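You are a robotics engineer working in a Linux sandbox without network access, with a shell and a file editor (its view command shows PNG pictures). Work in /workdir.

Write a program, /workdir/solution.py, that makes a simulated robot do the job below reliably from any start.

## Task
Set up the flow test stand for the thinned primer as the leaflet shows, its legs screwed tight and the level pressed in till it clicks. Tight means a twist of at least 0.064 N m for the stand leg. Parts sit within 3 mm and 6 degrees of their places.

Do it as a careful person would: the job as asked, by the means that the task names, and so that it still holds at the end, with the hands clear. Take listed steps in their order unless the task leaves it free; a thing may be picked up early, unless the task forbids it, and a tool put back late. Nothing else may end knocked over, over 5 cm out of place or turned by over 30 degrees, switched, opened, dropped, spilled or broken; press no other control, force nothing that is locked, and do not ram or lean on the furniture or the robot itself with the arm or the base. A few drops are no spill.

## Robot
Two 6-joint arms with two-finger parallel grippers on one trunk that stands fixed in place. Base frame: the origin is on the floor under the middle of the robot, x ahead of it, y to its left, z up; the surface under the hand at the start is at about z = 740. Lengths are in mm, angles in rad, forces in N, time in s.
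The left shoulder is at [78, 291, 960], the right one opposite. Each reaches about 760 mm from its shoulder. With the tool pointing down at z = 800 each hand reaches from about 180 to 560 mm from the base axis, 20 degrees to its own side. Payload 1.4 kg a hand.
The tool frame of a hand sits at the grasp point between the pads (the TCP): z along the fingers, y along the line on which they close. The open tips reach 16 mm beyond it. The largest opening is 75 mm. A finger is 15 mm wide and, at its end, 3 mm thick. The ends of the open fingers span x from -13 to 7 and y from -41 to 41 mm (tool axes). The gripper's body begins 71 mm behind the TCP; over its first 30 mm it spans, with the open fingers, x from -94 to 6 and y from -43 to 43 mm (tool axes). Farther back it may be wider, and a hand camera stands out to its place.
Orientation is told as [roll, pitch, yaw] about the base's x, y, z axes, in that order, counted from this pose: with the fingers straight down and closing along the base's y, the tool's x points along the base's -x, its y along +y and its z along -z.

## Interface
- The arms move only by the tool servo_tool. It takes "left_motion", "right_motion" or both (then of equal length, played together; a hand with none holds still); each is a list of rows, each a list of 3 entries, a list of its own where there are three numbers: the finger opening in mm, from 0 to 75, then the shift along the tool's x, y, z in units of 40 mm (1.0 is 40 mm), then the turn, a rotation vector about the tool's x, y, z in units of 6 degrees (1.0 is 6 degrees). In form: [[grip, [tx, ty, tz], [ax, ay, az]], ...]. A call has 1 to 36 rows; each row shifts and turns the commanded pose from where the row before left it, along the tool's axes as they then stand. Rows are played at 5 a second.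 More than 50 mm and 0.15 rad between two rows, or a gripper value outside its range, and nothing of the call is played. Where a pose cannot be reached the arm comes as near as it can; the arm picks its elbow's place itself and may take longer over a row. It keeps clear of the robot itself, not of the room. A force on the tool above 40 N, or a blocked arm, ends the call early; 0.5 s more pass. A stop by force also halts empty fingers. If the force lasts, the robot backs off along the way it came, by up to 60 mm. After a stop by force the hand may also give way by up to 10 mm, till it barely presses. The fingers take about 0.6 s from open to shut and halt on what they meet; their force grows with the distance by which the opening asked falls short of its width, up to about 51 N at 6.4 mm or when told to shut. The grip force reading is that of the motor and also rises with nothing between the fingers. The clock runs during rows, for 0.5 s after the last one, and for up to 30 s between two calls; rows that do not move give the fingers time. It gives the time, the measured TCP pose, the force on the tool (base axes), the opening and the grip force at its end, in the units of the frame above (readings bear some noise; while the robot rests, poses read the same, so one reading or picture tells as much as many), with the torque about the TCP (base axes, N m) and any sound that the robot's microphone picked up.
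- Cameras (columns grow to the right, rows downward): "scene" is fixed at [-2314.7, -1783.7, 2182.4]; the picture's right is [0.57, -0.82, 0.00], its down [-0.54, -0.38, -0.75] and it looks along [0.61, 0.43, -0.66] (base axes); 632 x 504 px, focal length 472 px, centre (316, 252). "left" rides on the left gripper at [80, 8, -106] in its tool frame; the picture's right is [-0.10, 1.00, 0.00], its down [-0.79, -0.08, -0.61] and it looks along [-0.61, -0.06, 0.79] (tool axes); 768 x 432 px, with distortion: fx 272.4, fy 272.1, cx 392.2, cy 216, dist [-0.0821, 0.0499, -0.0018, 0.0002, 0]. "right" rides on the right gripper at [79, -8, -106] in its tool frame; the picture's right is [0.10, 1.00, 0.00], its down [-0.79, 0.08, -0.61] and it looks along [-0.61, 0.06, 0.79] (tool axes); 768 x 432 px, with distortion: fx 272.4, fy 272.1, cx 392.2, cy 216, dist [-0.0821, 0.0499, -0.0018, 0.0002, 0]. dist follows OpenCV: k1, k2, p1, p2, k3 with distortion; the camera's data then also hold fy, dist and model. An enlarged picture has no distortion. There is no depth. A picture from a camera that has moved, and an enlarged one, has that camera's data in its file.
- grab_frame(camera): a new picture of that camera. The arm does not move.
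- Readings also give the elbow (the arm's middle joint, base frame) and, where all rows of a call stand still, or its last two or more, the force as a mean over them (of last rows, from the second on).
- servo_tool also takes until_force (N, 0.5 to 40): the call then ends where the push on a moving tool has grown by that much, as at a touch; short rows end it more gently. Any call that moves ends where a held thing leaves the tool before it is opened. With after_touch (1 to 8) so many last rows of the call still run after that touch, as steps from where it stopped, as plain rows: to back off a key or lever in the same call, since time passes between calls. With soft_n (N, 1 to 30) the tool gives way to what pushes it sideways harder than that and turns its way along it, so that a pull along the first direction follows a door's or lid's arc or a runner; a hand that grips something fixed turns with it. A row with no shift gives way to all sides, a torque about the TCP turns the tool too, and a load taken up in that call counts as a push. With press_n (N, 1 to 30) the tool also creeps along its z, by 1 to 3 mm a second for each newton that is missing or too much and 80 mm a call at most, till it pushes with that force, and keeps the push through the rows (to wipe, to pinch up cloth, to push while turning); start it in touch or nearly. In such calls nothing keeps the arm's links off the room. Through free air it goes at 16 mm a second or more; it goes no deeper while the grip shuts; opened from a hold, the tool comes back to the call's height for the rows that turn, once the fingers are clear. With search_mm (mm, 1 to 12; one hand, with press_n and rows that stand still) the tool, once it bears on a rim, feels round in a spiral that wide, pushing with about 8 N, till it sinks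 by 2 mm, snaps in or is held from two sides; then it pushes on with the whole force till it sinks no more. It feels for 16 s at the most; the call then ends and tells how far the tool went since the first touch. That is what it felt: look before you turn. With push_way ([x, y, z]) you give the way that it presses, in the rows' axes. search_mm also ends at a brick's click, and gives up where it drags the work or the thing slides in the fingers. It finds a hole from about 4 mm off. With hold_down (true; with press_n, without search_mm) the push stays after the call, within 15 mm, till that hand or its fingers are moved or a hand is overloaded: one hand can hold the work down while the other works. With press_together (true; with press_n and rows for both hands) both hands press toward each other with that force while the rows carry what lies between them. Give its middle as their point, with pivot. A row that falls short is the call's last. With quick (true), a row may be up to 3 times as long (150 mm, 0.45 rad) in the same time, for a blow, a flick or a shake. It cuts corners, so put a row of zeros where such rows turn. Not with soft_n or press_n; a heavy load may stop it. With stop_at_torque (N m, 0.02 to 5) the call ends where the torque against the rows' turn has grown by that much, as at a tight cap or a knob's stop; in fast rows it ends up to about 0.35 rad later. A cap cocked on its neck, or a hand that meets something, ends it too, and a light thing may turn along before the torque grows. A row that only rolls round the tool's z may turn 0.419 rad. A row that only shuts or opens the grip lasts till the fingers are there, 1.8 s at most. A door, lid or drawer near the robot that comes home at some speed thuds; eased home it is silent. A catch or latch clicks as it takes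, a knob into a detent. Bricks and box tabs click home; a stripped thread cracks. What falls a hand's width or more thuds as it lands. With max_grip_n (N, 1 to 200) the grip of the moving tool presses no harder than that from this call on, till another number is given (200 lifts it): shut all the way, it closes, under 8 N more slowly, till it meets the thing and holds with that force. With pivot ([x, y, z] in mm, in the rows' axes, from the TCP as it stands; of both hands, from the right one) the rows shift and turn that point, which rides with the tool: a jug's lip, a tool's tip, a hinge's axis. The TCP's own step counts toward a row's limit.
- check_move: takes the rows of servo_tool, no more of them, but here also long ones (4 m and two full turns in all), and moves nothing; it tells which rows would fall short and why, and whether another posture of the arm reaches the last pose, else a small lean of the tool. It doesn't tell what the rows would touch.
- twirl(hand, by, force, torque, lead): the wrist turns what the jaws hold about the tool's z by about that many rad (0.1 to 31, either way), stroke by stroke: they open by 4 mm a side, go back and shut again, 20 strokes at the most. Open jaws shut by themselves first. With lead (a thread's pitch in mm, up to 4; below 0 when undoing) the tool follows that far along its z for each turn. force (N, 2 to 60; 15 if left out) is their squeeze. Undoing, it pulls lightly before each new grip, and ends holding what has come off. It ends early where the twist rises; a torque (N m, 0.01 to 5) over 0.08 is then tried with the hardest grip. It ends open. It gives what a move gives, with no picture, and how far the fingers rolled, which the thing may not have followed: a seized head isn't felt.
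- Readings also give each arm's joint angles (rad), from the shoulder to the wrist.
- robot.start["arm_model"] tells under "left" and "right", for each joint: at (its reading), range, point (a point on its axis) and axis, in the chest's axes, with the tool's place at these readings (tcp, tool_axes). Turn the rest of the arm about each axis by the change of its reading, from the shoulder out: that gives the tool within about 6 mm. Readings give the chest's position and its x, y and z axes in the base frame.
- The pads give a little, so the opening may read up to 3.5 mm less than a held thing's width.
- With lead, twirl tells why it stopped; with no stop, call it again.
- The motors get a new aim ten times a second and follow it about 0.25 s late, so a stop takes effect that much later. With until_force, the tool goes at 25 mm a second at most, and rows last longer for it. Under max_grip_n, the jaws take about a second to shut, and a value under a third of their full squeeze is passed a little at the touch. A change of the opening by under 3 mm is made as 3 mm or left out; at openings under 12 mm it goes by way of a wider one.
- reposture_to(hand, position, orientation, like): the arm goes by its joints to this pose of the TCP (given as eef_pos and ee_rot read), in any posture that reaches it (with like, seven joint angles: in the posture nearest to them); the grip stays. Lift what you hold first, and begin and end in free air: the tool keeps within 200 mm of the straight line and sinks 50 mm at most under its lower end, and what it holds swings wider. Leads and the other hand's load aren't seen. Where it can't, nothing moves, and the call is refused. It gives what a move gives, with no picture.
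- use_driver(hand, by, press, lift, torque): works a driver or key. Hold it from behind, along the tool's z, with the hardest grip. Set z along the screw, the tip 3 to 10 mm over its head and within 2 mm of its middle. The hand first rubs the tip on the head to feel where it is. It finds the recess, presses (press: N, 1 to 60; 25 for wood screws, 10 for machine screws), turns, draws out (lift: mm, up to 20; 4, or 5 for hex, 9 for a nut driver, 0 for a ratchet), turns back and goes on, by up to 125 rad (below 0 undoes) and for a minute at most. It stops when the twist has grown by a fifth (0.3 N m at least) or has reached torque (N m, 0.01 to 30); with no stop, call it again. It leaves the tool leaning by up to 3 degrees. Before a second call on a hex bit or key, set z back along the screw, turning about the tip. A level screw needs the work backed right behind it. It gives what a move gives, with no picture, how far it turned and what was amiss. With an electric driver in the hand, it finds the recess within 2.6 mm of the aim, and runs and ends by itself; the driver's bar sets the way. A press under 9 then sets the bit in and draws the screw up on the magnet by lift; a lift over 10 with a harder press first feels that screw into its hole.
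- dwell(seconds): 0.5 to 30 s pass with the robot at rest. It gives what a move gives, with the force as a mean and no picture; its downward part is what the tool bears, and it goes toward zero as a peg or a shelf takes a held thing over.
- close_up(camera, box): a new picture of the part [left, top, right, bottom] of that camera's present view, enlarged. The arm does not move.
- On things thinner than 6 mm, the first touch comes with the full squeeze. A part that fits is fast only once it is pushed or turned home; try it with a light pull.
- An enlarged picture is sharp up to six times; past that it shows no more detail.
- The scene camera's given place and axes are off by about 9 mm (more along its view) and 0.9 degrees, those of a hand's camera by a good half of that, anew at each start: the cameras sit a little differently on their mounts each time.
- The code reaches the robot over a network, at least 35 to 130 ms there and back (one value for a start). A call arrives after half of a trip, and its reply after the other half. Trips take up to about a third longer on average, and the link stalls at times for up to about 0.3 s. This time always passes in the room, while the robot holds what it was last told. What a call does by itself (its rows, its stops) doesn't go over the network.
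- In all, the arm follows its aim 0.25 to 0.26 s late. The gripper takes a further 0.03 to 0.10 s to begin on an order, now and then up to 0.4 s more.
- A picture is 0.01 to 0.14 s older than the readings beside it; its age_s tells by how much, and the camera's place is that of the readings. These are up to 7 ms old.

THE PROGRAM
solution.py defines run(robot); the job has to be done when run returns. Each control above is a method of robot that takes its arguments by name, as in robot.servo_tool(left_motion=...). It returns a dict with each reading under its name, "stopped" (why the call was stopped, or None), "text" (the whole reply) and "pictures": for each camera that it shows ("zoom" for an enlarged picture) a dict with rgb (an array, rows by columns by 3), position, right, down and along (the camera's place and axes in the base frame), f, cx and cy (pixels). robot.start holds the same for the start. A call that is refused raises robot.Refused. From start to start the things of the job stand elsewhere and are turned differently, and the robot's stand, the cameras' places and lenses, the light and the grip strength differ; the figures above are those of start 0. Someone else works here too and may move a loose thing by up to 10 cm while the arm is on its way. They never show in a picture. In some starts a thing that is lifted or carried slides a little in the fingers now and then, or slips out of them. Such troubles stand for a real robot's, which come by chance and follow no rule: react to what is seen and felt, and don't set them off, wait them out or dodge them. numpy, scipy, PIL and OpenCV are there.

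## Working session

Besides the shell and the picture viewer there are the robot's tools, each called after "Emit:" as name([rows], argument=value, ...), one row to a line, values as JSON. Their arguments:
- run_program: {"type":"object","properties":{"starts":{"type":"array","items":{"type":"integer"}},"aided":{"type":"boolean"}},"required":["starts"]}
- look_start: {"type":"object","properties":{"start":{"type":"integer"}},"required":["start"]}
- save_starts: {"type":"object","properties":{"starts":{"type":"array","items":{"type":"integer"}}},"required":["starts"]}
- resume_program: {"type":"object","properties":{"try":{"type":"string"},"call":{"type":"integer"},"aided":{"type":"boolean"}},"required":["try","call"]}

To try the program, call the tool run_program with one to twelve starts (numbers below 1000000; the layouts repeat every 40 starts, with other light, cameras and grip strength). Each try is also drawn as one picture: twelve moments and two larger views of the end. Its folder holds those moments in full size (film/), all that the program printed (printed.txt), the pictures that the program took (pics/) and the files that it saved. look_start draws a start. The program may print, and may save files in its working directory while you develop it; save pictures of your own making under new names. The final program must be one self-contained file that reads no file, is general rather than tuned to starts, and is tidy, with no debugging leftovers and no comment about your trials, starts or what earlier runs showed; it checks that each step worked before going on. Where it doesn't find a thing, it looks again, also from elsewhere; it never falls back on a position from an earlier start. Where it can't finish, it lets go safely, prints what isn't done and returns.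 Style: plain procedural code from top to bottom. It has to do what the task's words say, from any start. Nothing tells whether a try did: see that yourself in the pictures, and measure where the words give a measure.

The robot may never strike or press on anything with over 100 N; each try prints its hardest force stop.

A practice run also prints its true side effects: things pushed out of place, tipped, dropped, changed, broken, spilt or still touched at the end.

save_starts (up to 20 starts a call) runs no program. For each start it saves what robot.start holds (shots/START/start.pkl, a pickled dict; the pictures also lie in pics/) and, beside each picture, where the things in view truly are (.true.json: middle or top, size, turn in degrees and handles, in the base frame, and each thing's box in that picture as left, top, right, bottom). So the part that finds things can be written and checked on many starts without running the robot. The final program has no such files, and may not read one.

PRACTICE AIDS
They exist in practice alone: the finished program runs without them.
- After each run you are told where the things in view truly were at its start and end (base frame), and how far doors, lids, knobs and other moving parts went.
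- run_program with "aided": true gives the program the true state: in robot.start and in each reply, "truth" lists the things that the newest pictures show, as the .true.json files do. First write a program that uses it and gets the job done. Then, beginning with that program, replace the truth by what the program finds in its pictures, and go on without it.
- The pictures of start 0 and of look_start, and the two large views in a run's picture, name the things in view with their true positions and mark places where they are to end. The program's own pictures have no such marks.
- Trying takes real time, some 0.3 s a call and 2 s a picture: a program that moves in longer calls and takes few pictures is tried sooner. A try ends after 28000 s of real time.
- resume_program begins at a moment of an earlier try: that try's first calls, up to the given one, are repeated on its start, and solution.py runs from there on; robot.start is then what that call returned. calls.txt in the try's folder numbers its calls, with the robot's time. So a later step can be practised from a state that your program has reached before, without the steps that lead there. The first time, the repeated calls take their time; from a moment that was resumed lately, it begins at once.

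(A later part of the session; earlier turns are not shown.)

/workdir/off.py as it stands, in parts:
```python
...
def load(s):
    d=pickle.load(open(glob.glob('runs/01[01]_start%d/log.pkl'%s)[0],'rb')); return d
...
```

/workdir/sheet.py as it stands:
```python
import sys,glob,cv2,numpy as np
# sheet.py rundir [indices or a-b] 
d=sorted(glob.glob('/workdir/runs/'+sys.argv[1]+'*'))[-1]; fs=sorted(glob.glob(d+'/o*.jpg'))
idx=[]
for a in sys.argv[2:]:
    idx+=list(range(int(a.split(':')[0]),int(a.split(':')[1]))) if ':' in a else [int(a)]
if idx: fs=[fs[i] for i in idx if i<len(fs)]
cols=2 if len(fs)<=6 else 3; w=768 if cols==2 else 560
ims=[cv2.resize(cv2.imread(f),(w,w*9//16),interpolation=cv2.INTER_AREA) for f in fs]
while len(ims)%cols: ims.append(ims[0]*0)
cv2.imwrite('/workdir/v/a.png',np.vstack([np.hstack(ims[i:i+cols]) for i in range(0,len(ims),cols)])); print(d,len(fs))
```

Emit:
run_program(starts=[0,2,5,6,7,9])

```text
start 0: the program ran to its end; ended at 1227 s after 763 calls; force stops 0; side effects: none; picture: runs/038_start0/film.png
truly, at the start (base frame, mm): catch beaker middle [367.0, 371.0, 770.0], turned -125.0 degrees; cup ring middle [490.0, 190.0, 763.0], turned -90.0 degrees; flow cup middle [520.0, -171.0, 773.0], turned 72.0 degrees; paint sieve middle [406.0, -295.0, 758.0], turned 61.0 degrees; stopwatch middle [369.0, -47.0, 749.0], turned 68.0 degrees; stand leg middle [330.0, 240.0, 808.0], turned -90.0 degrees; stand leg middle [330.0, 190.0, 808.0], turned -90.0 degrees; stand leg middle [330.0, 140.0, 808.0], turned -90.0 degrees; bubble level middle [270.0, -86.0, 750.0], turned 101.0 degrees; air cap middle [400.0, -455.0, 767.0], turned -90.0 degrees; nozzle seal middle [325.0, -460.0, 757.0], turned -90.0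 degrees
truly, at the end (base frame, mm): catch beaker middle [481.0, 0.0, 782.0], turned 141.0 degrees; cup ring middle [481.0, 0.0, 868.0], turned -90.0 degrees; flow cup middle [520.0, -171.0, 773.0], turned 72.0 degrees; paint sieve middle [406.0, -295.0, 758.0], turned 61.0 degrees; stopwatch middle [485.0, -105.0, 761.0], turned -91.0 degrees; stand leg middle [457.0, 49.0, 814.0], turned -108.0 degrees; stand leg middle [457.0, -49.0, 814.0], turned -120.0 degrees; stand leg middle [534.0, 0.0, 814.0], turned -89.0 degrees; bubble level middle [433.0, 0.0, 875.0], turned 56.0 degrees; leaflet middle [715.0, 95.0, 873.0], turned -98.0 degrees; nozzle seal middle [325.0, -460.0, 757.0], turned -90.0 degrees; air cap middle [400.0, -455.0, 767.0], turned -90.0 degrees; valve stem middle [325.0, -530.0, 773.0], turned -90.0 degrees; air filter middle [485.0, -475.0, 767.0], turned -90.0 degrees; air baffle middle [400.0, -525.0, 752.0], turned -90.0 degrees; valve spring middle [325.0, -595.0, 764.0], turned -90.0 degrees
Stopped, because the level does not click. Not done: level, cup, sieve.

start 2: the program ran to its end; ended at 1085 s after 610 calls; force stops 0; side effects: none; picture: runs/038_start2/film.png
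truly, at the start (base frame, mm): catch beaker middle [458.0, 52.0, 770.0], turned 4.0 degrees; cup ring middle [590.0, 190.0, 763.0], turned -90.0 degrees; flow cup middle [419.0, -327.0, 773.0], turned 55.0 degrees; paint sieve middle [658.0, -314.0, 754.0], turned -165.0 degrees; stopwatch middle [415.0, -101.0, 749.0], turned 35.0 degrees; stand leg middle [430.0, 240.0, 808.0], turned -90.0 degrees; stand leg middle [430.0, 190.0, 808.0], turned -90.0 degrees; stand leg middle [430.0, 140.0, 808.0], turned -90.0 degrees; bubble level middle [501.0, -235.0, 756.0], turned 82.0 degrees; nozzle seal middle [425.0, -460.0, 757.0], turned -90.0 degrees; air cap middle [500.0, -455.0, 767.0], turned -90.0 degrees; valve stem middle [425.0, -530.0, 773.0], turned -90.0 degrees; air filter middle [585.0, -475.0, 767.0], turned -90.0 degrees; air baffle middle [500.0, -525.0, 752.0], turned -90.0 degrees; valve spring middle [425.0, -595.0, 764.0], turned -90.0 degrees; paint nozzle middle [500.0, -595.0, 767.0], turned -90.0 degrees
truly, at the end (base frame, mm): catch beaker middle [458.0, 52.0, 770.0], turned 4.0 degrees; cup ring middle [590.0, 190.0, 763.0], turned -90.0 degrees; flow cup middle [419.0, -327.0, 773.0], turned 55.0 degrees; paint sieve middle [658.0, -314.0, 754.0], turned -165.0 degrees; stopwatch middle [584.0, -105.0, 761.0], turned -90.0 degrees; stand leg middle [557.0, 49.0, 814.0], turned -105.0 degrees; stand leg middle [557.0, -49.0, 814.0], turned -105.0 degrees; stand leg middle [634.0, 0.0, 814.0], turned -120.0 degrees; bubble level middle [469.0, -151.0, 750.0], turned 126.0 degrees; nozzle seal middle [425.0, -460.0, 757.0], turned -90.0 degrees; air cap middle [500.0, -455.0, 767.0], turned -90.0 degrees; valve stem middle [425.0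, -530.0, 773.0], turned -90.0 degrees; air baffle middle [500.0, -525.0, 752.0], turned -90.0 degrees; valve spring middle [425.0, -595.0, 764.0], turned -90.0 degrees
Stopped, because no hand can get at the stopwatch. Not done: stopwatch, beaker, ring, level, cup, sieve.

start 5: the program ran to its end; ended at 552 s after 285 calls; force stops 0; side effects: none; picture: runs/038_start5/film.png
truly, at the start (base frame, mm): catch beaker middle [252.0, 152.0, 770.0], turned -111.0 degrees; cup ring middle [490.0, 240.0, 763.0], turned -90.0 degrees; flow cup middle [343.0, 68.0, 773.0], turned 62.0 degrees; paint sieve middle [363.0, -300.0, 754.0], turned 9.0 degrees; stopwatch middle [290.0, -82.0, 749.0], turned 8.0 degrees; stand leg middle [330.0, 290.0, 808.0], turned -90.0 degrees; stand leg middle [330.0, 240.0, 808.0], turned -90.0 degrees; stand leg middle [330.0, 190.0, 808.0], turned -90.0 degrees; nozzle seal middle [325.0, -410.0, 757.0], turned -90.0 degrees; air cap middle [400.0, -405.0, 767.0], turned -90.0 degrees; air filter middle [485.0, -425.0, 767.0], turned -90.0 degrees; valve stem middle [325.0, -480.0, 773.0], turned -90.0 degrees; leaflet middle [692.0, -63.0, 873.0], turned -92.0 degrees; air baffle middle [400.0, -475.0, 752.0], turned -90.0 degrees
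truly, at the end (base frame, mm): catch beaker middle [252.0, 152.0, 770.0], turned -111.0 degrees; cup ring middle [490.0, 240.0, 763.0], turned -90.0 degrees; flow cup middle [343.0, 68.0, 773.0], turned 62.0 degrees; paint sieve middle [363.0, -300.0, 754.0], turned 9.0 degrees; stopwatch middle [290.0, -82.0, 749.0], turned 8.0 degrees; stand leg middle [330.0, 290.0, 808.0], turned -90.0 degrees; stand leg middle [457.0, 1.0, 814.0], turned -124.0 degrees; stand leg middle [534.0, 50.0, 814.0], turned -78.0 degrees; bubble level middle [547.0, -261.0, 750.0], turned 75.0 degrees; leaflet middle [692.0, -63.0, 873.0], turned -92.0 degrees; nozzle seal middle [325.0, -410.0, 757.0], turned -90.0 degrees; air cap middle [400.0, -405.0, 767.0], turned -90.0 degrees; valve stem middle [325.0, -480.0, 773.0], turned -90.0 degrees; air baffle middle [400.0, -475.0, 752.0], turned -90.0 degrees; air filter middle [485.0, -425.0, 767.0], turned -90.0 degrees; valve spring middle [325.0, -545.0, 764.0], turned -90.0 degrees
Stopped, because the left arm finds no free way. Not done: leg 2, leg 3, stopwatch, beaker, ring, level, cup, sieve.

start 6: the program ran to its end; ended at 1150 s after 716 calls; force stops 0; side effects: none; picture: runs/038_start6/film.png
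truly, at the start (base frame, mm): catch beaker middle [372.0, 80.0, 770.0], turned -56.0 degrees; cup ring middle [490.0, 290.0, 763.0], turned -90.0 degrees; flow cup middle [287.0, -194.0, 773.0], turned 108.0 degrees; paint sieve middle [447.0, -246.0, 754.0], turned 63.0 degrees; stopwatch middle [283.0, 13.0, 749.0], turned -6.0 degrees; stand leg middle [330.0, 340.0, 808.0], turned -90.0 degrees; stand leg middle [330.0, 290.0, 808.0], turned -90.0 degrees; stand leg middle [330.0, 240.0, 808.0], turned -90.0 degrees; bubble level middle [346.0, 201.0, 750.0], turned 73.0 degrees; nozzle seal middle [325.0, -360.0, 757.0], turned -90.0 degrees; air cap middle [400.0, -355.0, 767.0], turned -90.0 degrees; valve stem middle [325.0, -430.0, 773.0], turned -90.0 degrees; air filter middle [485.0, -375.0, 767.0], turned -90.0 degrees; air baffle middle [400.0, -425.0, 752.0], turned -90.0 degrees
truly, at the end (base frame, mm): catch beaker middle [479.0, 101.0, 782.0], turned -86.0 degrees; cup ring middle [481.0, 100.0, 868.0], turned -90.0 degrees; flow cup middle [287.0, -194.0, 773.0], turned 108.0 degrees; paint sieve middle [447.0, -246.0, 754.0], turned 63.0 degrees; stopwatch middle [486.0, -4.0, 761.0], turned -90.0 degrees; stand leg middle [457.0, 149.0, 814.0], turned -120.0 degrees; stand leg middle [457.0, 51.0, 814.0], turned -120.0 degrees; stand leg middle [534.0, 100.0, 814.0], turned -90.0 degrees; bubble level middle [433.0, 100.0, 875.0], turned -19.0 degrees; nozzle seal middle [325.0, -360.0, 757.0], turned -90.0 degrees; air cap middle [400.0, -355.0, 767.0], turned -90.0 degrees; valve stem middle [325.0, -430.0, 773.0], turned -90.0 degrees; air baffle middle [400.0, -425.0, 752.0], turned -90.0 degrees; valve spring middle [325.0, -495.0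, 764.0], turned -90.0 degrees; air filter middle [485.0, -375.0, 767.0], turned -90.0 degrees; leaflet middle [765.0, 111.0, 873.0], turned -74.0 degrees
Stopped, because the level does not click. Not done: level, cup, sieve.

start 7: the program ran to its end; ended at 1313 s after 792 calls; force stops 0; side effects: none; picture: runs/038_start7/film.png
truly, at the start (base frame, mm): catch beaker middle [402.0, -8.0, 770.0], turned 85.0 degrees; cup ring middle [540.0, 190.0, 763.0], turned -90.0 degrees; flow cup middle [550.0, -349.0, 773.0], turned 52.0 degrees; paint sieve middle [414.0, -304.0, 757.0], turned 140.0 degrees; stopwatch middle [402.0, -97.0, 749.0], turned -95.0 degrees; stand leg middle [380.0, 240.0, 808.0], turned -90.0 degrees; stand leg middle [380.0, 190.0, 808.0], turned -90.0 degrees; stand leg middle [380.0, 140.0, 808.0], turned -90.0 degrees; bubble level middle [321.0, -109.0, 750.0], turned 41.0 degrees; nozzle seal middle [375.0, -460.0, 757.0], turned -90.0 degrees; air cap middle [450.0, -455.0, 767.0], turned -90.0 degrees; valve stem middle [375.0, -530.0, 773.0], turned -90.0 degrees; air filter middle [535.0, -475.0, 767.0], turned -90.0 degrees; air baffle middle [450.0, -525.0, 752.0], turned -90.0 degrees; valve spring middle [375.0, -595.0, 764.0], turned -90.0 degrees; paint nozzle middle [450.0, -595.0, 767.0], turned -90.0 degrees
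truly, at the end (base frame, mm): catch beaker middle [530.0, -1.0, 782.0], turned 53.0 degrees; cup ring middle [531.0, 0.0, 868.0], turned -90.0 degrees; flow cup middle [550.0, -349.0, 773.0], turned 52.0 degrees; paint sieve middle [414.0, -304.0, 757.0], turned 140.0 degrees; stopwatch middle [535.0, -106.0, 761.0], turned -90.0 degrees; stand leg middle [507.0, 49.0, 814.0], turned -105.0 degrees; stand leg middle [507.0, -49.0, 814.0], turned -105.0 degrees; stand leg middle [584.0, 0.0, 814.0], turned -90.0 degrees; bubble level middle [483.0, 0.0, 875.0], turned 42.0 degrees; nozzle seal middle [375.0, -460.0, 757.0], turned -90.0 degrees; leaflet middle [796.0, -92.0, 873.0], turned -85.0 degrees; air cap middle [450.0, -455.0, 767.0], turned -90.0 degrees; valve stem middle [375.0, -530.0, 773.0], turned -90.0 degrees; air baffle middle [450.0, -525.0, 752.0], turned -90.0 degrees; air filter middle [535.0, -475.0, 767.0], turned -90.0 degrees; valve spring middle [375.0, -595.0, 764.0], turned -90.0 degrees
Stopped, because the level does not click. Not done: level, cup, sieve.

start 9: the program ran to its end; ended at 1708 s after 925 calls; force stops 0; side effects: none; picture: runs/038_start9/film.png
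truly, at the start (base frame, mm): catch beaker middle [274.0, -9.0, 770.0], turned 46.0 degrees; cup ring middle [490.0, 340.0, 763.0], turned -90.0 degrees; flow cup middle [619.0, -106.0, 773.0], turned 146.0 degrees; paint sieve middle [366.0, -18.0, 754.0], turned -74.0 degrees; stopwatch middle [389.0, -192.0, 749.0], turned 95.0 degrees; stand leg middle [330.0, 390.0, 808.0], turned -90.0 degrees; stand leg middle [330.0, 340.0, 808.0], turned -90.0 degrees; stand leg middle [330.0, 290.0, 808.0], turned -90.0 degrees; bubble level middle [375.0, 153.0, 750.0], turned -174.0 degrees; valve stem middle [325.0, -380.0, 773.0], turned -90.0 degrees; valve spring middle [325.0, -445.0, 764.0], turned -90.0 degrees; paint nozzle middle [400.0, -445.0, 767.0], turned -90.0 degrees; nozzle seal middle [325.0, -310.0, 757.0], turned -90.0 degrees; air baffle middle [400.0, -375.0, 752.0], turned -90.0 degrees; air cap middle [400.0, -305.0, 767.0], turned -90.0 degrees; ring nut middle [485.0, -420.0, 760.0], turned -90.0 degrees
truly, at the end (base frame, mm): catch beaker middle [274.0, -9.0, 770.0], turned 46.0 degrees; cup ring middle [490.0, 340.0, 763.0], turned -90.0 degrees; flow cup middle [619.0, -106.0, 773.0], turned 146.0 degrees; paint sieve middle [366.0, -18.0, 754.0], turned -74.0 degrees; stopwatch middle [389.0, -192.0, 749.0], turned 95.0 degrees; stand leg middle [389.0, 340.0, 808.0], turned -99.0 degrees; stand leg middle [457.0, 101.0, 814.0], turned -120.0 degrees; stand leg middle [534.0, 150.0, 814.0], turned -105.0 degrees; bubble level middle [375.0, 153.0, 750.0], turned -174.0 degrees; nozzle seal middle [325.0, -310.0, 757.0], turned -90.0 degrees; valve stem middle [325.0, -380.0, 773.0], turned -90.0 degrees; air cap middle [400.0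, -305.0, 767.0], turned -90.0 degrees; leaflet middle [751.0, 182.0, 873.0], turned -80.0 degrees; valve spring middle [325.0, -445.0, 764.0], turned -90.0 degrees; air baffle middle [400.0, -375.0, 752.0], turned -90.0 degrees; air filter middle [485.0, -325.0, 767.0], turned -90.0 degrees
Stopped, because these are not to be seen: leg 3. Not done: leg 3, stopwatch, beaker, ring, level, cup, sieve.
```

```bash
cd /workdir; cat > tr.sh <<'E'
#!/bin/bash
# troubles of all tries of a run
for d in $(ls -d /workdir/runs/$1* | sort -V); do echo "## $(basename $d)"; grep -E "TROUBLE|SOUND${2:+|$2}" $d/log.txt | sed 's/^ *//' | cut -c1-${W:-150}; done
E
chmod +x tr.sh; ./tr.sh 038 "bear|touch"
```

```text
## 038_start0
find_bearings c0 t0
TROUBLE in travel the right arm was stopped: stopped in row 6 (right hand): the held thing left the tool; the commanded pose is now the measured one c
TROUBLE in take the right arm was stopped: stopped in row 6 (right hand): the held thing left the tool; the commanded pose is now the measured one c36
TROUBLE in put the stopwatch does not go into its place c489 t848
TROUBLE in travel the right arm was stopped: stopped in row 10 (right hand): the held thing left the tool; the commanded pose is now the measured one 
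touch left p14 h-29 [-44.97 -2.61 147.15] F [ 0.1 -0.6 4.2] M [-0.04 0. -0.02] lean [ 5. 17. 15. 14. -4. 8.] gap 0.0 39N c747 t1212
bear 5 [-45.69 -1.53 145.71] F [-0.9 -0.2 5.6] M [0. 0.02 0.03] lean [ 0. 40. 26. 18. 1. -0.] gap 0.0 39N c748 t1213
bear 9 [-49.05 -2.25 142.79] F [-0.2 -1.2 9.4] M [ 0.02 0.06 -0.04] lean [ 2. 61. 38. 26. 3. -0.] gap 0.0 39N c750 t1215
bear 13 [-49.47 -1.73 141.58] F [-1. -0.2 12.9] M [0.02 0. 0.02] lean [-0. 86. 55. 33. 5. 0.] gap 0.0 40N c751 t1216
bear 17 [-51. -2.67 140.17] F [-0.2 0. 18.2] M [ 0.02 0.01 -0.01] lean [ 1. 106. 73. 36. 5. 1.] gap 0.0 40N c753 t1217
bear 21 [-52.37 -3.2 139.14] F [ 0.4 0.5 22.1] M [ 0.07 -0.01 -0.02] lean [ 2. 134. 79. 46. 6. 2.] gap 0.0 39N c754 t1219
bear 25 [-52.74 -2.44 136.08] F [ 1.1 -0.1 25.9] M [ 0. 0.01 -0.01] lean [ 1. 150. 94. 51. 4. 3.] gap 0.0 39N c756 t1220
bear 0 [-49.15 -3.24 142.11] F [-1.3 0.4 4.9] M [-0.01 0.02 0. ] lean [-0. 6. 14. -2. -3. 0.] gap 0.0 39N c757 t1222
TROUBLE in press_level the level does not click c763 t1226
## 038_start2
find_bearings c0 t0
TROUBLE in take the fingers missed the stopwatch c502 t906
TROUBLE in take the stopwatch lies otherwise than it seemed c534 t962
TROUBLE in fetch no hand can get at the stopwatch c562 t1007
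TROUBLE in fetch no hand can get at the stopwatch c586 t1047
TROUBLE in fetch no hand can get at the stopwatch c610 t1085
## 038_start5
find_bearings c0 t0
TROUBLE in take the left arm was stopped: stopped in row 7 (left hand): the held thing left the tool; the commanded pose is now the measured one c45 t
TROUBLE in screw_tight the leg 2 does not get tight c267 t530
TROUBLE in travel the left arm finds no free way c273 t539
TROUBLE in travel the left arm finds no free way c277 t543
TROUBLE in travel the left arm finds no free way c281 t548
## 038_start6
find_bearings c0 t0
TROUBLE in refit_held the stopwatch is not to be seen between the fingers c314 t614
touch left p10 h-29 [-47.06 0.83 146.92] F [ 0.3 -0.1 3.8] M [ 0.05 0. -0.03] lean [-2. 18. 12. -8. 5. 2.] gap 0.0 44N c541 t940
bear 5 [-48.43 1.14 145.22] F [-1. -0.6 5.3] M [-0.02 -0.01 0.05] lean [-0. 35. 25. 9. 10. 2.] gap 0.0 44N c542 t942
bear 9 [-50.02 0.38 143.74] F [-1.2 -1. 8.7] M [ 0.01 0. -0.02] lean [ 2. 57. 37. 17. 16. 6.] gap 0.0 44N c544 t943
bear 13 [-50.74 1.34 140.84] F [-0.4 -1.3 13.4] M [0.01 0.01 0.01] lean [ 0. 77. 44. 25. 20. 6.] gap 0.0 44N c545 t945
bear 17 [-50.92 1.05 138.52] F [ 0.1 -1.7 17.6] M [-0.02 -0.04 0. ] lean [ 1. 94. 64. 24. 22. 9.] gap 0.0 44N c547 t946
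bear 21 [-52.23 2.48 136.21] F [ 1.3 -1.6 22.5] M [-0.02 -0.01 0.03] lean [ 1. 117. 71. 24. 24. 9.] gap 0.0 44N c548 t948
bear 0 [-49.57 1.08 142.95] F [0.5 0. 4.4] M [0. 0. 0.03] lean [ 1. 8. 15. -7. 0. 0.] gap 0.0 45N c550 t949
TROUBLE in press_level the level does not click c556 t954
touch left p10 h-29 [-47.71 -0.31 145.57] F [-0.2 -0.4 3.9] M [-0.02 0.06 -0.06] lean [ 3. 15. 18. -14. 5. -4.] gap 0.0 44N c596 t1007
bear 5 [-51.38 -0.14 141.52] F [-2.6 -0.2 3.7] M [0.02 0. 0. ] lean [ 1. 31. 22. 6. 16. 5.] gap 0.0 45N c597 t1009
bear 9 [-51.31 -0.05 140.42] F [-0.7 -0.7 10. ] M [-0.03 -0.05 0.01] lean [ 0. 57. 38. 14. 17. 5.] gap 0.0 45N c599 t1010
bear 13 [-51.48 0.47 139.51] F [-0.3 -1.5 13.1] M [-0.02 -0.03 0.01] lean [-0. 76. 52. 15. 21. 8.] gap 0.0 45N c600 t1011
bear 17 [-52.26 -0.17 137.91] F [-0.4 -0.9 17.7] M [-0.03 -0.09 0.02] lean [ 1. 95. 65. 17. 25. 8.] gap 0.0 44N c602 t1013
bear 21 [-52.78 1.56 136.07] F [-0.6 -1.1 23.2] M [-0.03 -0.1 0.05] lean [ -1. 116. 73. 17. 29. 9.] gap 0.0 44N c603 t1014
bear 0 [-51.36 -1.17 142.22] F [-0.5 0.2 4.6] M [ 0. -0.01 0.03] lean [ 2. 9. 12. -6. 0. 2.] gap 0.0 44N c605 t1016
TROUBLE in press_level the level does not click c611 t1020
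touch left p9 h-40 [-47.52 -0.12 146.16] F [ 0.8 -0.3 2.9] M [0.01 0.05 0.02] lean [-2. 14. 9. -4. 7. 1.] gap 0.0 44N c650 t1072
bear 5 [-49.15 -0.58 143.92] F [ 0.5 -1. 5.1] M [0.01 0.01 0.03] lean [ 0. 35. 23. 12. 9. 2.] gap 0.0 44N c651 t1074
bear 9 [-51.55 0.25 140.66] F [ 0.4 -0.2 8.5] M [ 0.01 -0.02 -0.02] lean [ 0. 53. 35. 15. 16. 4.] gap 0.0 45N c653 t1075
bear 13 [-51.84 -0.19 139.46] F [ 0.6 -1. 15.3] M [-0.01 0.04 -0.02] lean [ 1. 75. 53. 18. 17. 7.] gap 0.0 45N c654 t1077
bear 17 [-52.34 -0.72 138.18] F [ 0.4 -1.3 19.5] M [ 0.01 -0.04 0.01] lean [ 2. 98. 61. 23. 20. 7.] gap 0.0 44N c656 t1078
bear 21 [-52.77 0.09 137.46] F [ 0.6 -0.9 21.4] M [ 0.02 -0.01 0.05] lean [ 1. 117. 78. 19. 18. 8.] gap 0.0 45N c657 t1080
bear 25 [-54.41 0.63 134.8 ] F [-0.6 -1.5 25.2] M [-0.03 -0.03 0.04] lean [ 2. 131. 91. 16. 19. 10.] gap 0.0 45N c659 t1081
bear 0 [-52.17 -1.02 142.09] F [ 0.6 -1.7 4.5] M [0.02 0.02 0.03] lean [ 1. 9. 17. -9. 2. -0.] gap 0.0 44N c660 t1083
TROUBLE in press_level the level does not click c666 t1087
touch left p9 h-10 [-48.26 -0.09 145.97] F [-0.6 0.6 3. ] M [-0.02 -0.03 -0.02] lean [ 0. 13. 13. -10. -7. -3.] gap 0.0 45N c700 t1134
bear 5 [-50.92 1.35 141.96] F [ 0.1 -0.7 4.5] M [ 0. -0.01 0.03] lean [-1. 29. 25. 2. 16. 1.] gap 0.0 44N c701 t1136
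bear 9 [-51.56 1.09 140.93] F [-0.3 -0.6 9.7] M [-0.01 -0.05 -0.02] lean [-0. 56. 38. 8. 21. 6.] gap 0.0 44N c703 t1137
bear 13 [-52.29 0.76 139.61] F [-0.6 -1. 13.5] M [-0.03 -0.07 0.01] lean [ 1. 76. 50. 11. 26. 8.] gap 0.0 44N c704 t1139
bear 17 [-52.24 0.85 138.67] F [ 1. -1.5 19.1] M [-0.01 -0.07 0.01] lean [ 1. 97. 63. 12. 32. 9.] gap 0.0 44N c706 t1140
bear 21 [-52.61 1.25 137.44] F [-0.2 -0.5 21.8] M [-0.02 -0.18 0. ] lean [ 1. 116. 75. 12. 35. 7.] gap 0.0 45N c707 t1142
bear 25 [-54.41 1.68 134.91] F [-0.9 -1.2 25.7] M [-0.06 -0.14 0. ] lean [ 2. 137. 81. 13. 40. 10.] gap 0.0 45N c709 t1143
bear 0 [-50.98 0.99 142.74] F [ 1.9 -0.6 5.5] M [0. 0.01 0.01] lean [-1. 11. 16. -7. 2. -0.] gap 0.0 45N c710 t1145
TROUBLE in press_level the level does not click c716 t1149
## 038_start7
find_bearings c0 t0
TROUBLE in screw_tight the leg 2 does not get tight c260 t498
touch right p25 h40 [-47.12 0.79 147.25] F [-0.9 0. 4.2] M [-0.02 0.03 0.02] lean [-5. 20. 13. -4. -4. 6.] gap 0.0 40N c619 t1096
bear 5 [-49.33 -0.85 144.22] F [-0.3 -0.1 4.2] M [-0.01 -0.01 0.01] lean [-1. 41. 29. 38. -9. 2.] gap 0.0 41N c620 t1098
bear 9 [-52.76 0.33 140.75] F [ 0.4 0.7 10.5] M [-0.01 -0.01 0.01] lean [ -3. 66. 42. 70. -11. -2.] gap 0.0 40N c622 t1099
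bear 13 [-53.79 -0.64 138.77] F [-0.2 0.7 14. ] M [-0.04 -0.03 -0.01] lean [ -1. 93. 58. 96. -16. -1.] gap 0.0 40N c623 t1101
bear 17 [-54.32 -1.37 136.43] F [-0.2 1. 17.9] M [-0.05 -0.04 0. ] lean [ -0. 116. 75. 122. -17. -1.] gap 0.0 40N c625 t1102
bear 0 [-51.15 1.74 142.97] F [-0.4 -3. 3.8] M [-0.01 -0.03 0.01] lean [-1. 8. 9. 5. 2. 0.] gap 0.0 40N c626 t1104
TROUBLE in press_level the level does not click c632 t1108
touch right p25 h20 [-47.62 0.56 146.14] F [-1.2 1.2 3.1] M [ 0. 0.03 -0.02] lean [ -5. 19. 18. -10. -6. -6.] gap 0.0 40N c674 t1165
bear 5 [-48.47 -0.53 143.84] F [0.4 1.5 5.7] M [-0.02 0. -0.03] lean [-0. 42. 29. 39. 0. -2.] gap 0.0 40N c675 t1167
bear 9 [-53.12 0.56 139.47] F [-1.3 0. 8.4] M [-0.02 0. 0. ] lean [-3. 64. 42. 61. 4. -1.] gap 0.0 40N c677 t1168
bear 13 [-53.59 0.04 138.16] F [ 0.7 0.7 12.8] M [-0.03 -0.03 -0.02] lean [-1. 89. 66. 83. 10. -1.] gap 0.0 40N c678 t1170
bear 17 [-55.44 0.09 136.43] F [-0.4 -0.8 17.5] M [-0.06 -0.01 -0.02] lean [ -1. 116. 77. 105. 13. -2.] gap 0.0 41N c680 t1171
bear 0 [-51.41 1.36 142.73] F [-0.4 -0.7 3.9] M [ 0. -0.02 -0.02] lean [-0. 8. 8. 5. 7. 0.] gap 0.0 40N c681 t1173
TROUBLE in press_level the level does not click c687 t1177
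touch left p25 h-40 [-47.76 -0.11 146.94] F [-0.6 -0.7 3.1] M [0. 0.02 0.01] lean [ 4. 22. 11. -11. 1. -8.] gap 0.0 41N c725 t1232
bear 5 [-49.91 0.89 144.02] F [-0.1 -1.2 4.4] M [0. 0. 0.02] lean [ 1. 43. 24. 35. 14. -0.] gap 0.0 41N c726 t1233
bear 9 [-51.82 1.33 141.16] F [ 0.5 -0.8 10.9] M [ 0.02 0.02 -0.03] lean [ 1. 67. 39. 61. 18. 1.] gap 0.0 41N c728 t1235
bear 13 [-54.07 0.57 139.09] F [-1.5 0. 12.5] M [ 0.01 -0.04 -0.01] lean [ 3. 90. 61. 77. 19. 5.] gap 0.0 41N c729 t1236
bear 17 [-55.14 1.09 138.02] F [-1. 0. 18.8] M [-0.01 -0.04 -0.01] lean [ 2. 120. 69. 103. 21. 7.] gap 0.0 40N c731 t1238
bear 21 [-55.34 2.76 136.26] F [-0.8 0.8 21.4] M [ 0. -0.04 -0.01] lean [ -0. 140. 89. 119. 24. 5.] gap 0.0 41N c732 t1239
bear 0 [-53.52 -1.44 142.19] F [-1.4 0.9 3.4] M [0. 0.02 0. ] lean [2. 8. 7. 7. 4. 3.] gap 0.0 41N c734 t1241
TROUBLE in press_level the level does not click c740 t1245
touch left p25 h-40 [-48.24 0.35 146.85] F [-0.3 0.6 2.7] M [0. 0.01 0.01] lean [-2. 12. 6. 6. 1. -0.] gap 0.0 41N c779 t1301
bear 5 [-52.45 0.28 141.8 ] F [-0.5 0. 5.6] M [-0.01 -0.03 0.01] lean [ 1. 39. 22. 35. 14. -0.] gap 0.0 41N c780 t1302
bear 9 [-53.04 1.01 140.38] F [ 0.1 -0.3 7.9] M [-0.01 -0.05 0.01] lean [ 0. 67. 44. 58. 15. 4.] gap 0.0 41N c782 t1303
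bear 13 [-53.71 1.8 138.86] F [-0.8 -0.4 14.2] M [ 0.02 -0.03 0. ] lean [ 0. 92. 57. 80. 17. 5.] gap 0.0 41N c783 t1305
bear 17 [-54.05 2.65 137.53] F [-1.1 -0.1 22.1] M [ 0.03 -0.04 0. ] lean [ 0. 118. 71. 103. 20. 5.] gap 0.0 41N c785 t1306
bear 0 [-52.67 -1.37 143.41] F [0.1 0.6 3.5] M [0.06 0. 0.01] lean [2. 8. 7. 4. 3. 2.] gap 0.0 41N c786 t1308
TROUBLE in press_level the level does not click c792 t1312
## 038_start9
find_bearings c0 t0
TROUBLE in travel the left arm was stopped: stopped in row 6 (left hand): the held thing left the tool; the commanded pose is now the measured one c20
TROUBLE in find_all these are not to be seen: leg 3 c383 t717
TROUBLE in find_all these are not to be seen: leg 3 c562 t1045
TROUBLE in find_all these are not to be seen: leg 3 c741 t1370
TROUBLE in find_all these are not to be seen: leg 3 c921 t1700
```

```bash
cd /workdir; W=140 ./lg 038_start6 | sed -n '/take level/,/TROUBLE/p' | grep -v bear | head -20; python3 sheet.py 038_start6 $(W=140 ./lg 038_start6 | sed -n '/take level/,/TROUBLE/p' | grep "inspect level" | sed -n '3p' | awk '{print $NF":"$NF+6}')
```

```text
  take level left 22 p10 h59 grip at [-1. -2. 26.] final c489 t873
   inspect level [0.57 0.53] (-133.7 101.8 -0.0 t0 h-0) moved [ 0.4 0.4 -0. 0. -0. -0. ] pic 34
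  took F [-0.6 -0.5 -1.7] M [ 0.01 0. -0.06] lean [ -5. -5. -12. 10. -3. -4.] gap 20.6 22N
   put (-48.0 0.0 127.0 t0 h-90) p10 h-30 c500 t892
   held level 0.43 moved [-1.7 -0.1 0.6 0.3 -1.3 -0. ] (-45.4 0.3 159.2 t1 h-90) pic 35
   held level 0.43 moved [ 0.2 -0. 0.1 0.1 0.6 -0. ] (-48.8 -0.7 140.0 t1 h-90) pic 36
   sink -0.10 in 5 [ 0.1 -0.4 -0.1 0.5 0.9 0.1] F [0.4 0.1 0.2] M [-0.03 0.02 -0.01] lean [ 2. 13. 13. -10. -2. -0.] gap 20.6 22N
  inspect level [0.53 0.54] (-48.1 0.1 125.8 t1 h0) moved [-0.1 0.1 0.3 -0.3 -0.4 0. ] pic 37
== checkpoint level c527 t921
 press_level c527 t921
  inspect level [0.54 0.59] (-48.3 0.1 125.9 t1 h0) moved [-0.3 0.1 0.4 -0.1 -0.7 0. ] pic 38
  touch left p10 h-29 [-47.06 0.83 146.92] F [ 0.3 -0.1 3.8] M [ 0.05 0. -0.03] lean [-2. 18. 12. -8. 5. 2.] gap 0.0 44N c541 t940
  inspect level [0.59 0.59] (-46.8 -0.3 124.3 t1 h0) moved [ 1.5 -0.4 -1.7 -0.4 -0.4 -0. ] pic 42
  inspect ring [0.59 0.56] (1.2 -0.1 121.0 t0 h1) moved [ 1.2 -0.1 -1. 0.1 0.2 0.6] pic 43
 TROUBLE in press_level the level does not click c556 t954
/workdir/runs/038_start6 6
```

View /workdir/v/a.png

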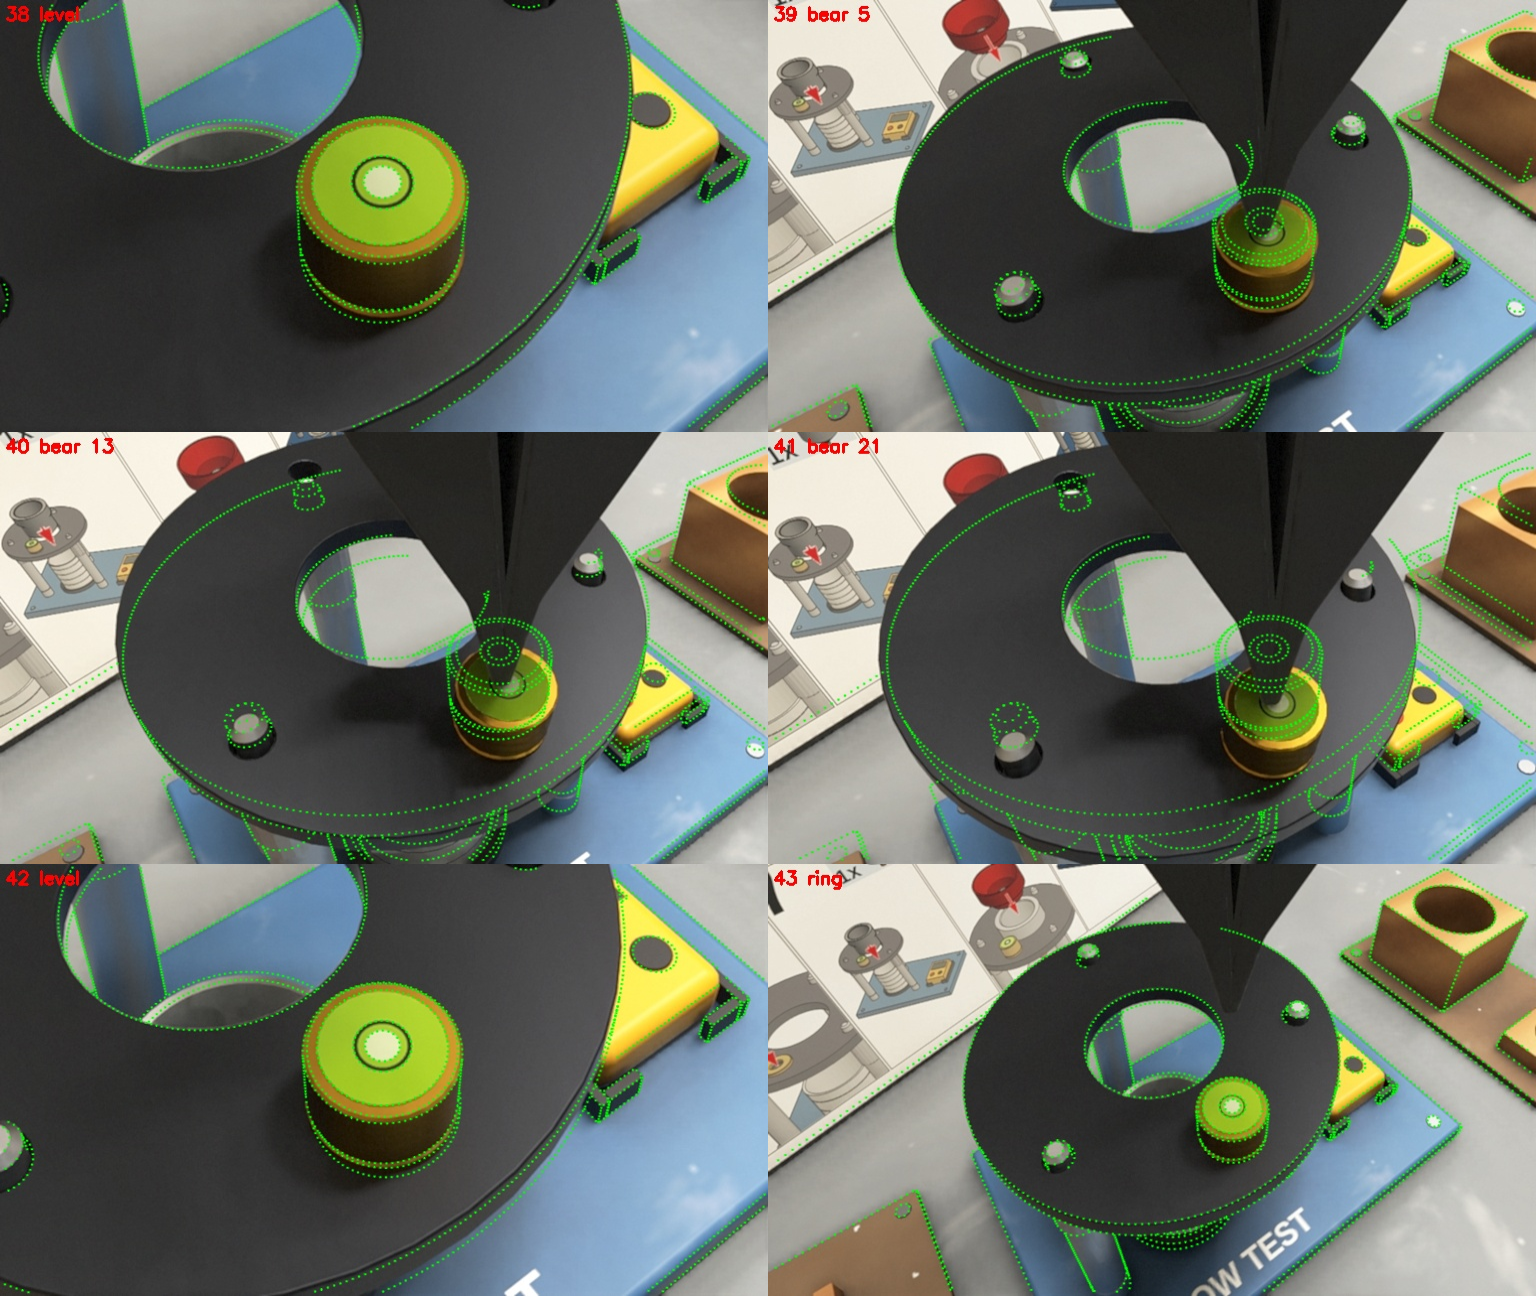

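```bash
cd /workdir; python3 - <<'E'
import pickle,glob,re,collections
for s in (6,7,0,9):
  seen=collections.Counter()
  for f in sorted(glob.glob('runs/038_start%d/cp_*.pkl'%s),key=lambda f:int(f.split('_')[-1][:-4])):
    h=pickle.load(open(f,'rb'))[0]['heard']
    c=collections.Counter(re.sub(r'[-\d.]+','#',l)[:140] for l in h.split('\n'))
    for k in c:
        if k not in seen and (s==6 or not k.startswith(('left_','right_'))): print(s,f[-10:],c[k],k)
    seen+=c
E
```

```text
6 /cp_30.pkl 1 time: #
6 /cp_30.pkl 16 left_eef_pos: [#, #, #]
6 /cp_30.pkl 16 left_ee_rot: [#, #, #]
6 /cp_30.pkl 16 left_contact_force: [#, #, #]
6 /cp_30.pkl 16 left_moment: [#, #, #]
6 /cp_30.pkl 16 left_finger_gap: #
6 /cp_30.pkl 16 left_grip_force: #
6 /cp_30.pkl 16 left_joint angles: [#, #, #, #, #, #, #]
6 /cp_30.pkl 16 left_elbow: [#, #, #]
6 /cp_30.pkl 16 right_eef_pos: [#, #, #]
6 /cp_30.pkl 16 right_ee_rot: [#, #, #]
6 /cp_30.pkl 16 right_contact_force: [#, #, #]
6 /cp_30.pkl 16 right_moment: [#, #, #]
6 /cp_30.pkl 16 right_finger_gap: #
6 /cp_30.pkl 16 right_grip_force: #
6 /cp_30.pkl 16 right_joint angles: [#, #, #, #, #, #, #]
6 /cp_30.pkl 16 right_elbow: [#, #, #]
6 /cp_30.pkl 8 left joints allow a turn about the tool's z of: [#, #]
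6 /cp_30.pkl 16 chest position: [#, #, #]
6 /cp_30.pkl 15 chest axes: [[#, #, #], [#, #, #], [#, #, #]]time: #
6 /cp_30.pkl 4 left_mean force: [#, #, #]
6 /cp_30.pkl 4 right_mean force: [#, #, #]
6 /cp_30.pkl 8 right joints allow a turn about the tool's z of: [#, #]
6 /cp_30.pkl 1 chest axes: [[#, #, #], [#, #, #], [#, #, #]]
6 cp_578.pkl 1 heard: snaptime: #
7 /cp_30.pkl 1 time: #
7 /cp_30.pkl 8 left joints allow a turn about the tool's z of: [#, #]
7 /cp_30.pkl 16 chest position: [#, #, #]
7 /cp_30.pkl 15 chest axes: [[#, #, #], [#, #, #], [#, #, #]]time: #
7 /cp_30.pkl 8 right joints allow a turn about the tool's z of: [#, #]
7 /cp_30.pkl 1 chest axes: [[#, #, #], [#, #, #], [#, #, #]]
7 cp_654.pkl 1 heard: snaptime: #
0 /cp_30.pkl 1 time: #
0 /cp_30.pkl 8 left joints allow a turn about the tool's z of: [#, #]
0 /cp_30.pkl 16 chest position: [#, #, #]
0 /cp_30.pkl 15 chest axes: [[#, #, #], [#, #, #], [#, #, #]]time: #
0 /cp_30.pkl 8 right joints allow a turn about the tool's z of: [#, #]
0 /cp_30.pkl 1 chest axes: [[#, #, #], [#, #, #], [#, #, #]]
0 cp_355.pkl 1 stopped in row # (right hand): the held thing left the tool; the commanded pose is now the measured onetime: #
9 /cp_30.pkl 1 time: #
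9 /cp_30.pkl 8 left joints allow a turn about the tool's z of: [#, #]
9 /cp_30.pkl 16 chest position: [#, #, #]
9 /cp_30.pkl 15 chest axes: [[#, #, #], [#, #, #], [#, #, #]]time: #
9 /cp_30.pkl 8 right joints allow a turn about the tool's z of: [#, #]
9 /cp_30.pkl 1 chest axes: [[#, #, #], [#, #, #], [#, #, #]]
```

```bash
cd /workdir; grep -h -B1 -A0 twists runs/038_start*/log.txt | grep twists | cut -c1-120; echo; W=150 ./lg 038_start5 | sed -n '/take leg 2/,$p' | head -30
```

```text
 twists [ 0.01 0.01 0.03 -0.02 0.02 0.02 0.01 -0.02 0.2 0.23] c138 t255
 twists [0.06 0.03 0.05 0.03 0.2 0.13 0.16 0.19] c234 t454
 twists [-0. 0.03 0.01 0.05 0.18 0.16] c314 t615
 twists [0.01 0.02 0.07 0.05 0.01 0.01 0.04 0.03 0.07 0.03 0.06 0.01 0.02 0. 0.05 0.02 0.02 0.1 0.26 0.32] c220 t373
 twists [0.04 0.03 0.04 0.02 0.03 0.04 0.04 0.09 0.15 0.21] c328 t584
 twists [-0.01 0.03 0.01 -0.02 0.03 -0.02 0.01 0.04 0.21 0.15] c447 t817
 twists [ 0.03 -0.02 0.03 0.03 0.05 0.05 0.05 0.19 0.15] c172 t312
 twists [0.01 0.03 0.08 0.02 0.04 0.14 0.28] c135 t255
 twists [ 0.01 0.03 -0. 0.02 0.14 0.3 ] c213 t417
 twists [0.04 0.03 0.04 0.04 0.22 0.24] c289 t576
 twists [0.01 0.01 0.02 0.04 0.03 0.03 0.05 0.02 0.01 0.01 0.18 0.15] c151 t270
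 twists [0.15 0.12 0.21 0.16] c327 t613
 twists [0.03 0.04 0.04 0.04 0.02 0.03 0.1 0.08 0.09 0.15 0.22] c438 t844
 twists [-0. 0.02 -0. 0.01 0.02 0.29 0.25] c113 t223
 twists [ 0.02 -0.02 0.01 -0. 0.18 0.16] c190 t383

  take leg 2 left 18 p20 h-14 grip at [ -3. 1. 109.] final c173 t316
   inspect leg 2 [0.53 0.51] (-149.8 189.7 5.9 t0 h0) moved [ 0.4 -0.7 -0. 0. -0. 0. ] pic 9
  took F [ 0.5 0.3 -1.9] M [-0.03 -0.03 -0.02] lean [ -1. -14. -12. 8. 2. -2.] gap 16.7 26N
   put (-22.8 -48.9 15.0 t0 h-30) p19 h-45 c183 t332
   held leg 2 0.46 moved [ 4.8 0.2 13.9 -0.1 0.8 0. ] (-21.8 -45.9 34.5 t1 h-30) pic 10
   held leg 2 0.49 moved [ 0.1 -0. -0.3 0. -0. -0. ] (-23.3 -49.1 31.0 t1 h-30) pic 11
   sink -1.33 in 5 [ 0.2 -0.7 -1.3 0.7 1. -0.1] F [ 0.2 -0.8 1.7] M [ 0.01 0.01 -0.01] lean [ 1. 11. 2. -2. 1. -2.] gap 16.7 26N
  inspect leg 2 [0.51 0.55] (-22.4 -49.5 13.8 t0 h0) moved [ 0.4 -0.6 0.3 0.2 0. -0. ] pic 12
== checkpoint leg 2 c208 t359
 TROUBLE in screw_tight the leg 2 does not get tight c267 t530
free_hands c267 t530
find_all c271 t536
  TROUBLE in travel the left arm finds no free way c273 t539
free_hands c273 t539
find_all c275 t541
  TROUBLE in travel the left arm finds no free way c277 t543
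free_hands c277 t543
find_all c279 t545
  TROUBLE in travel the left arm finds no free way c281 t548
free_hands c281 t548
free_hands c283 t550
```

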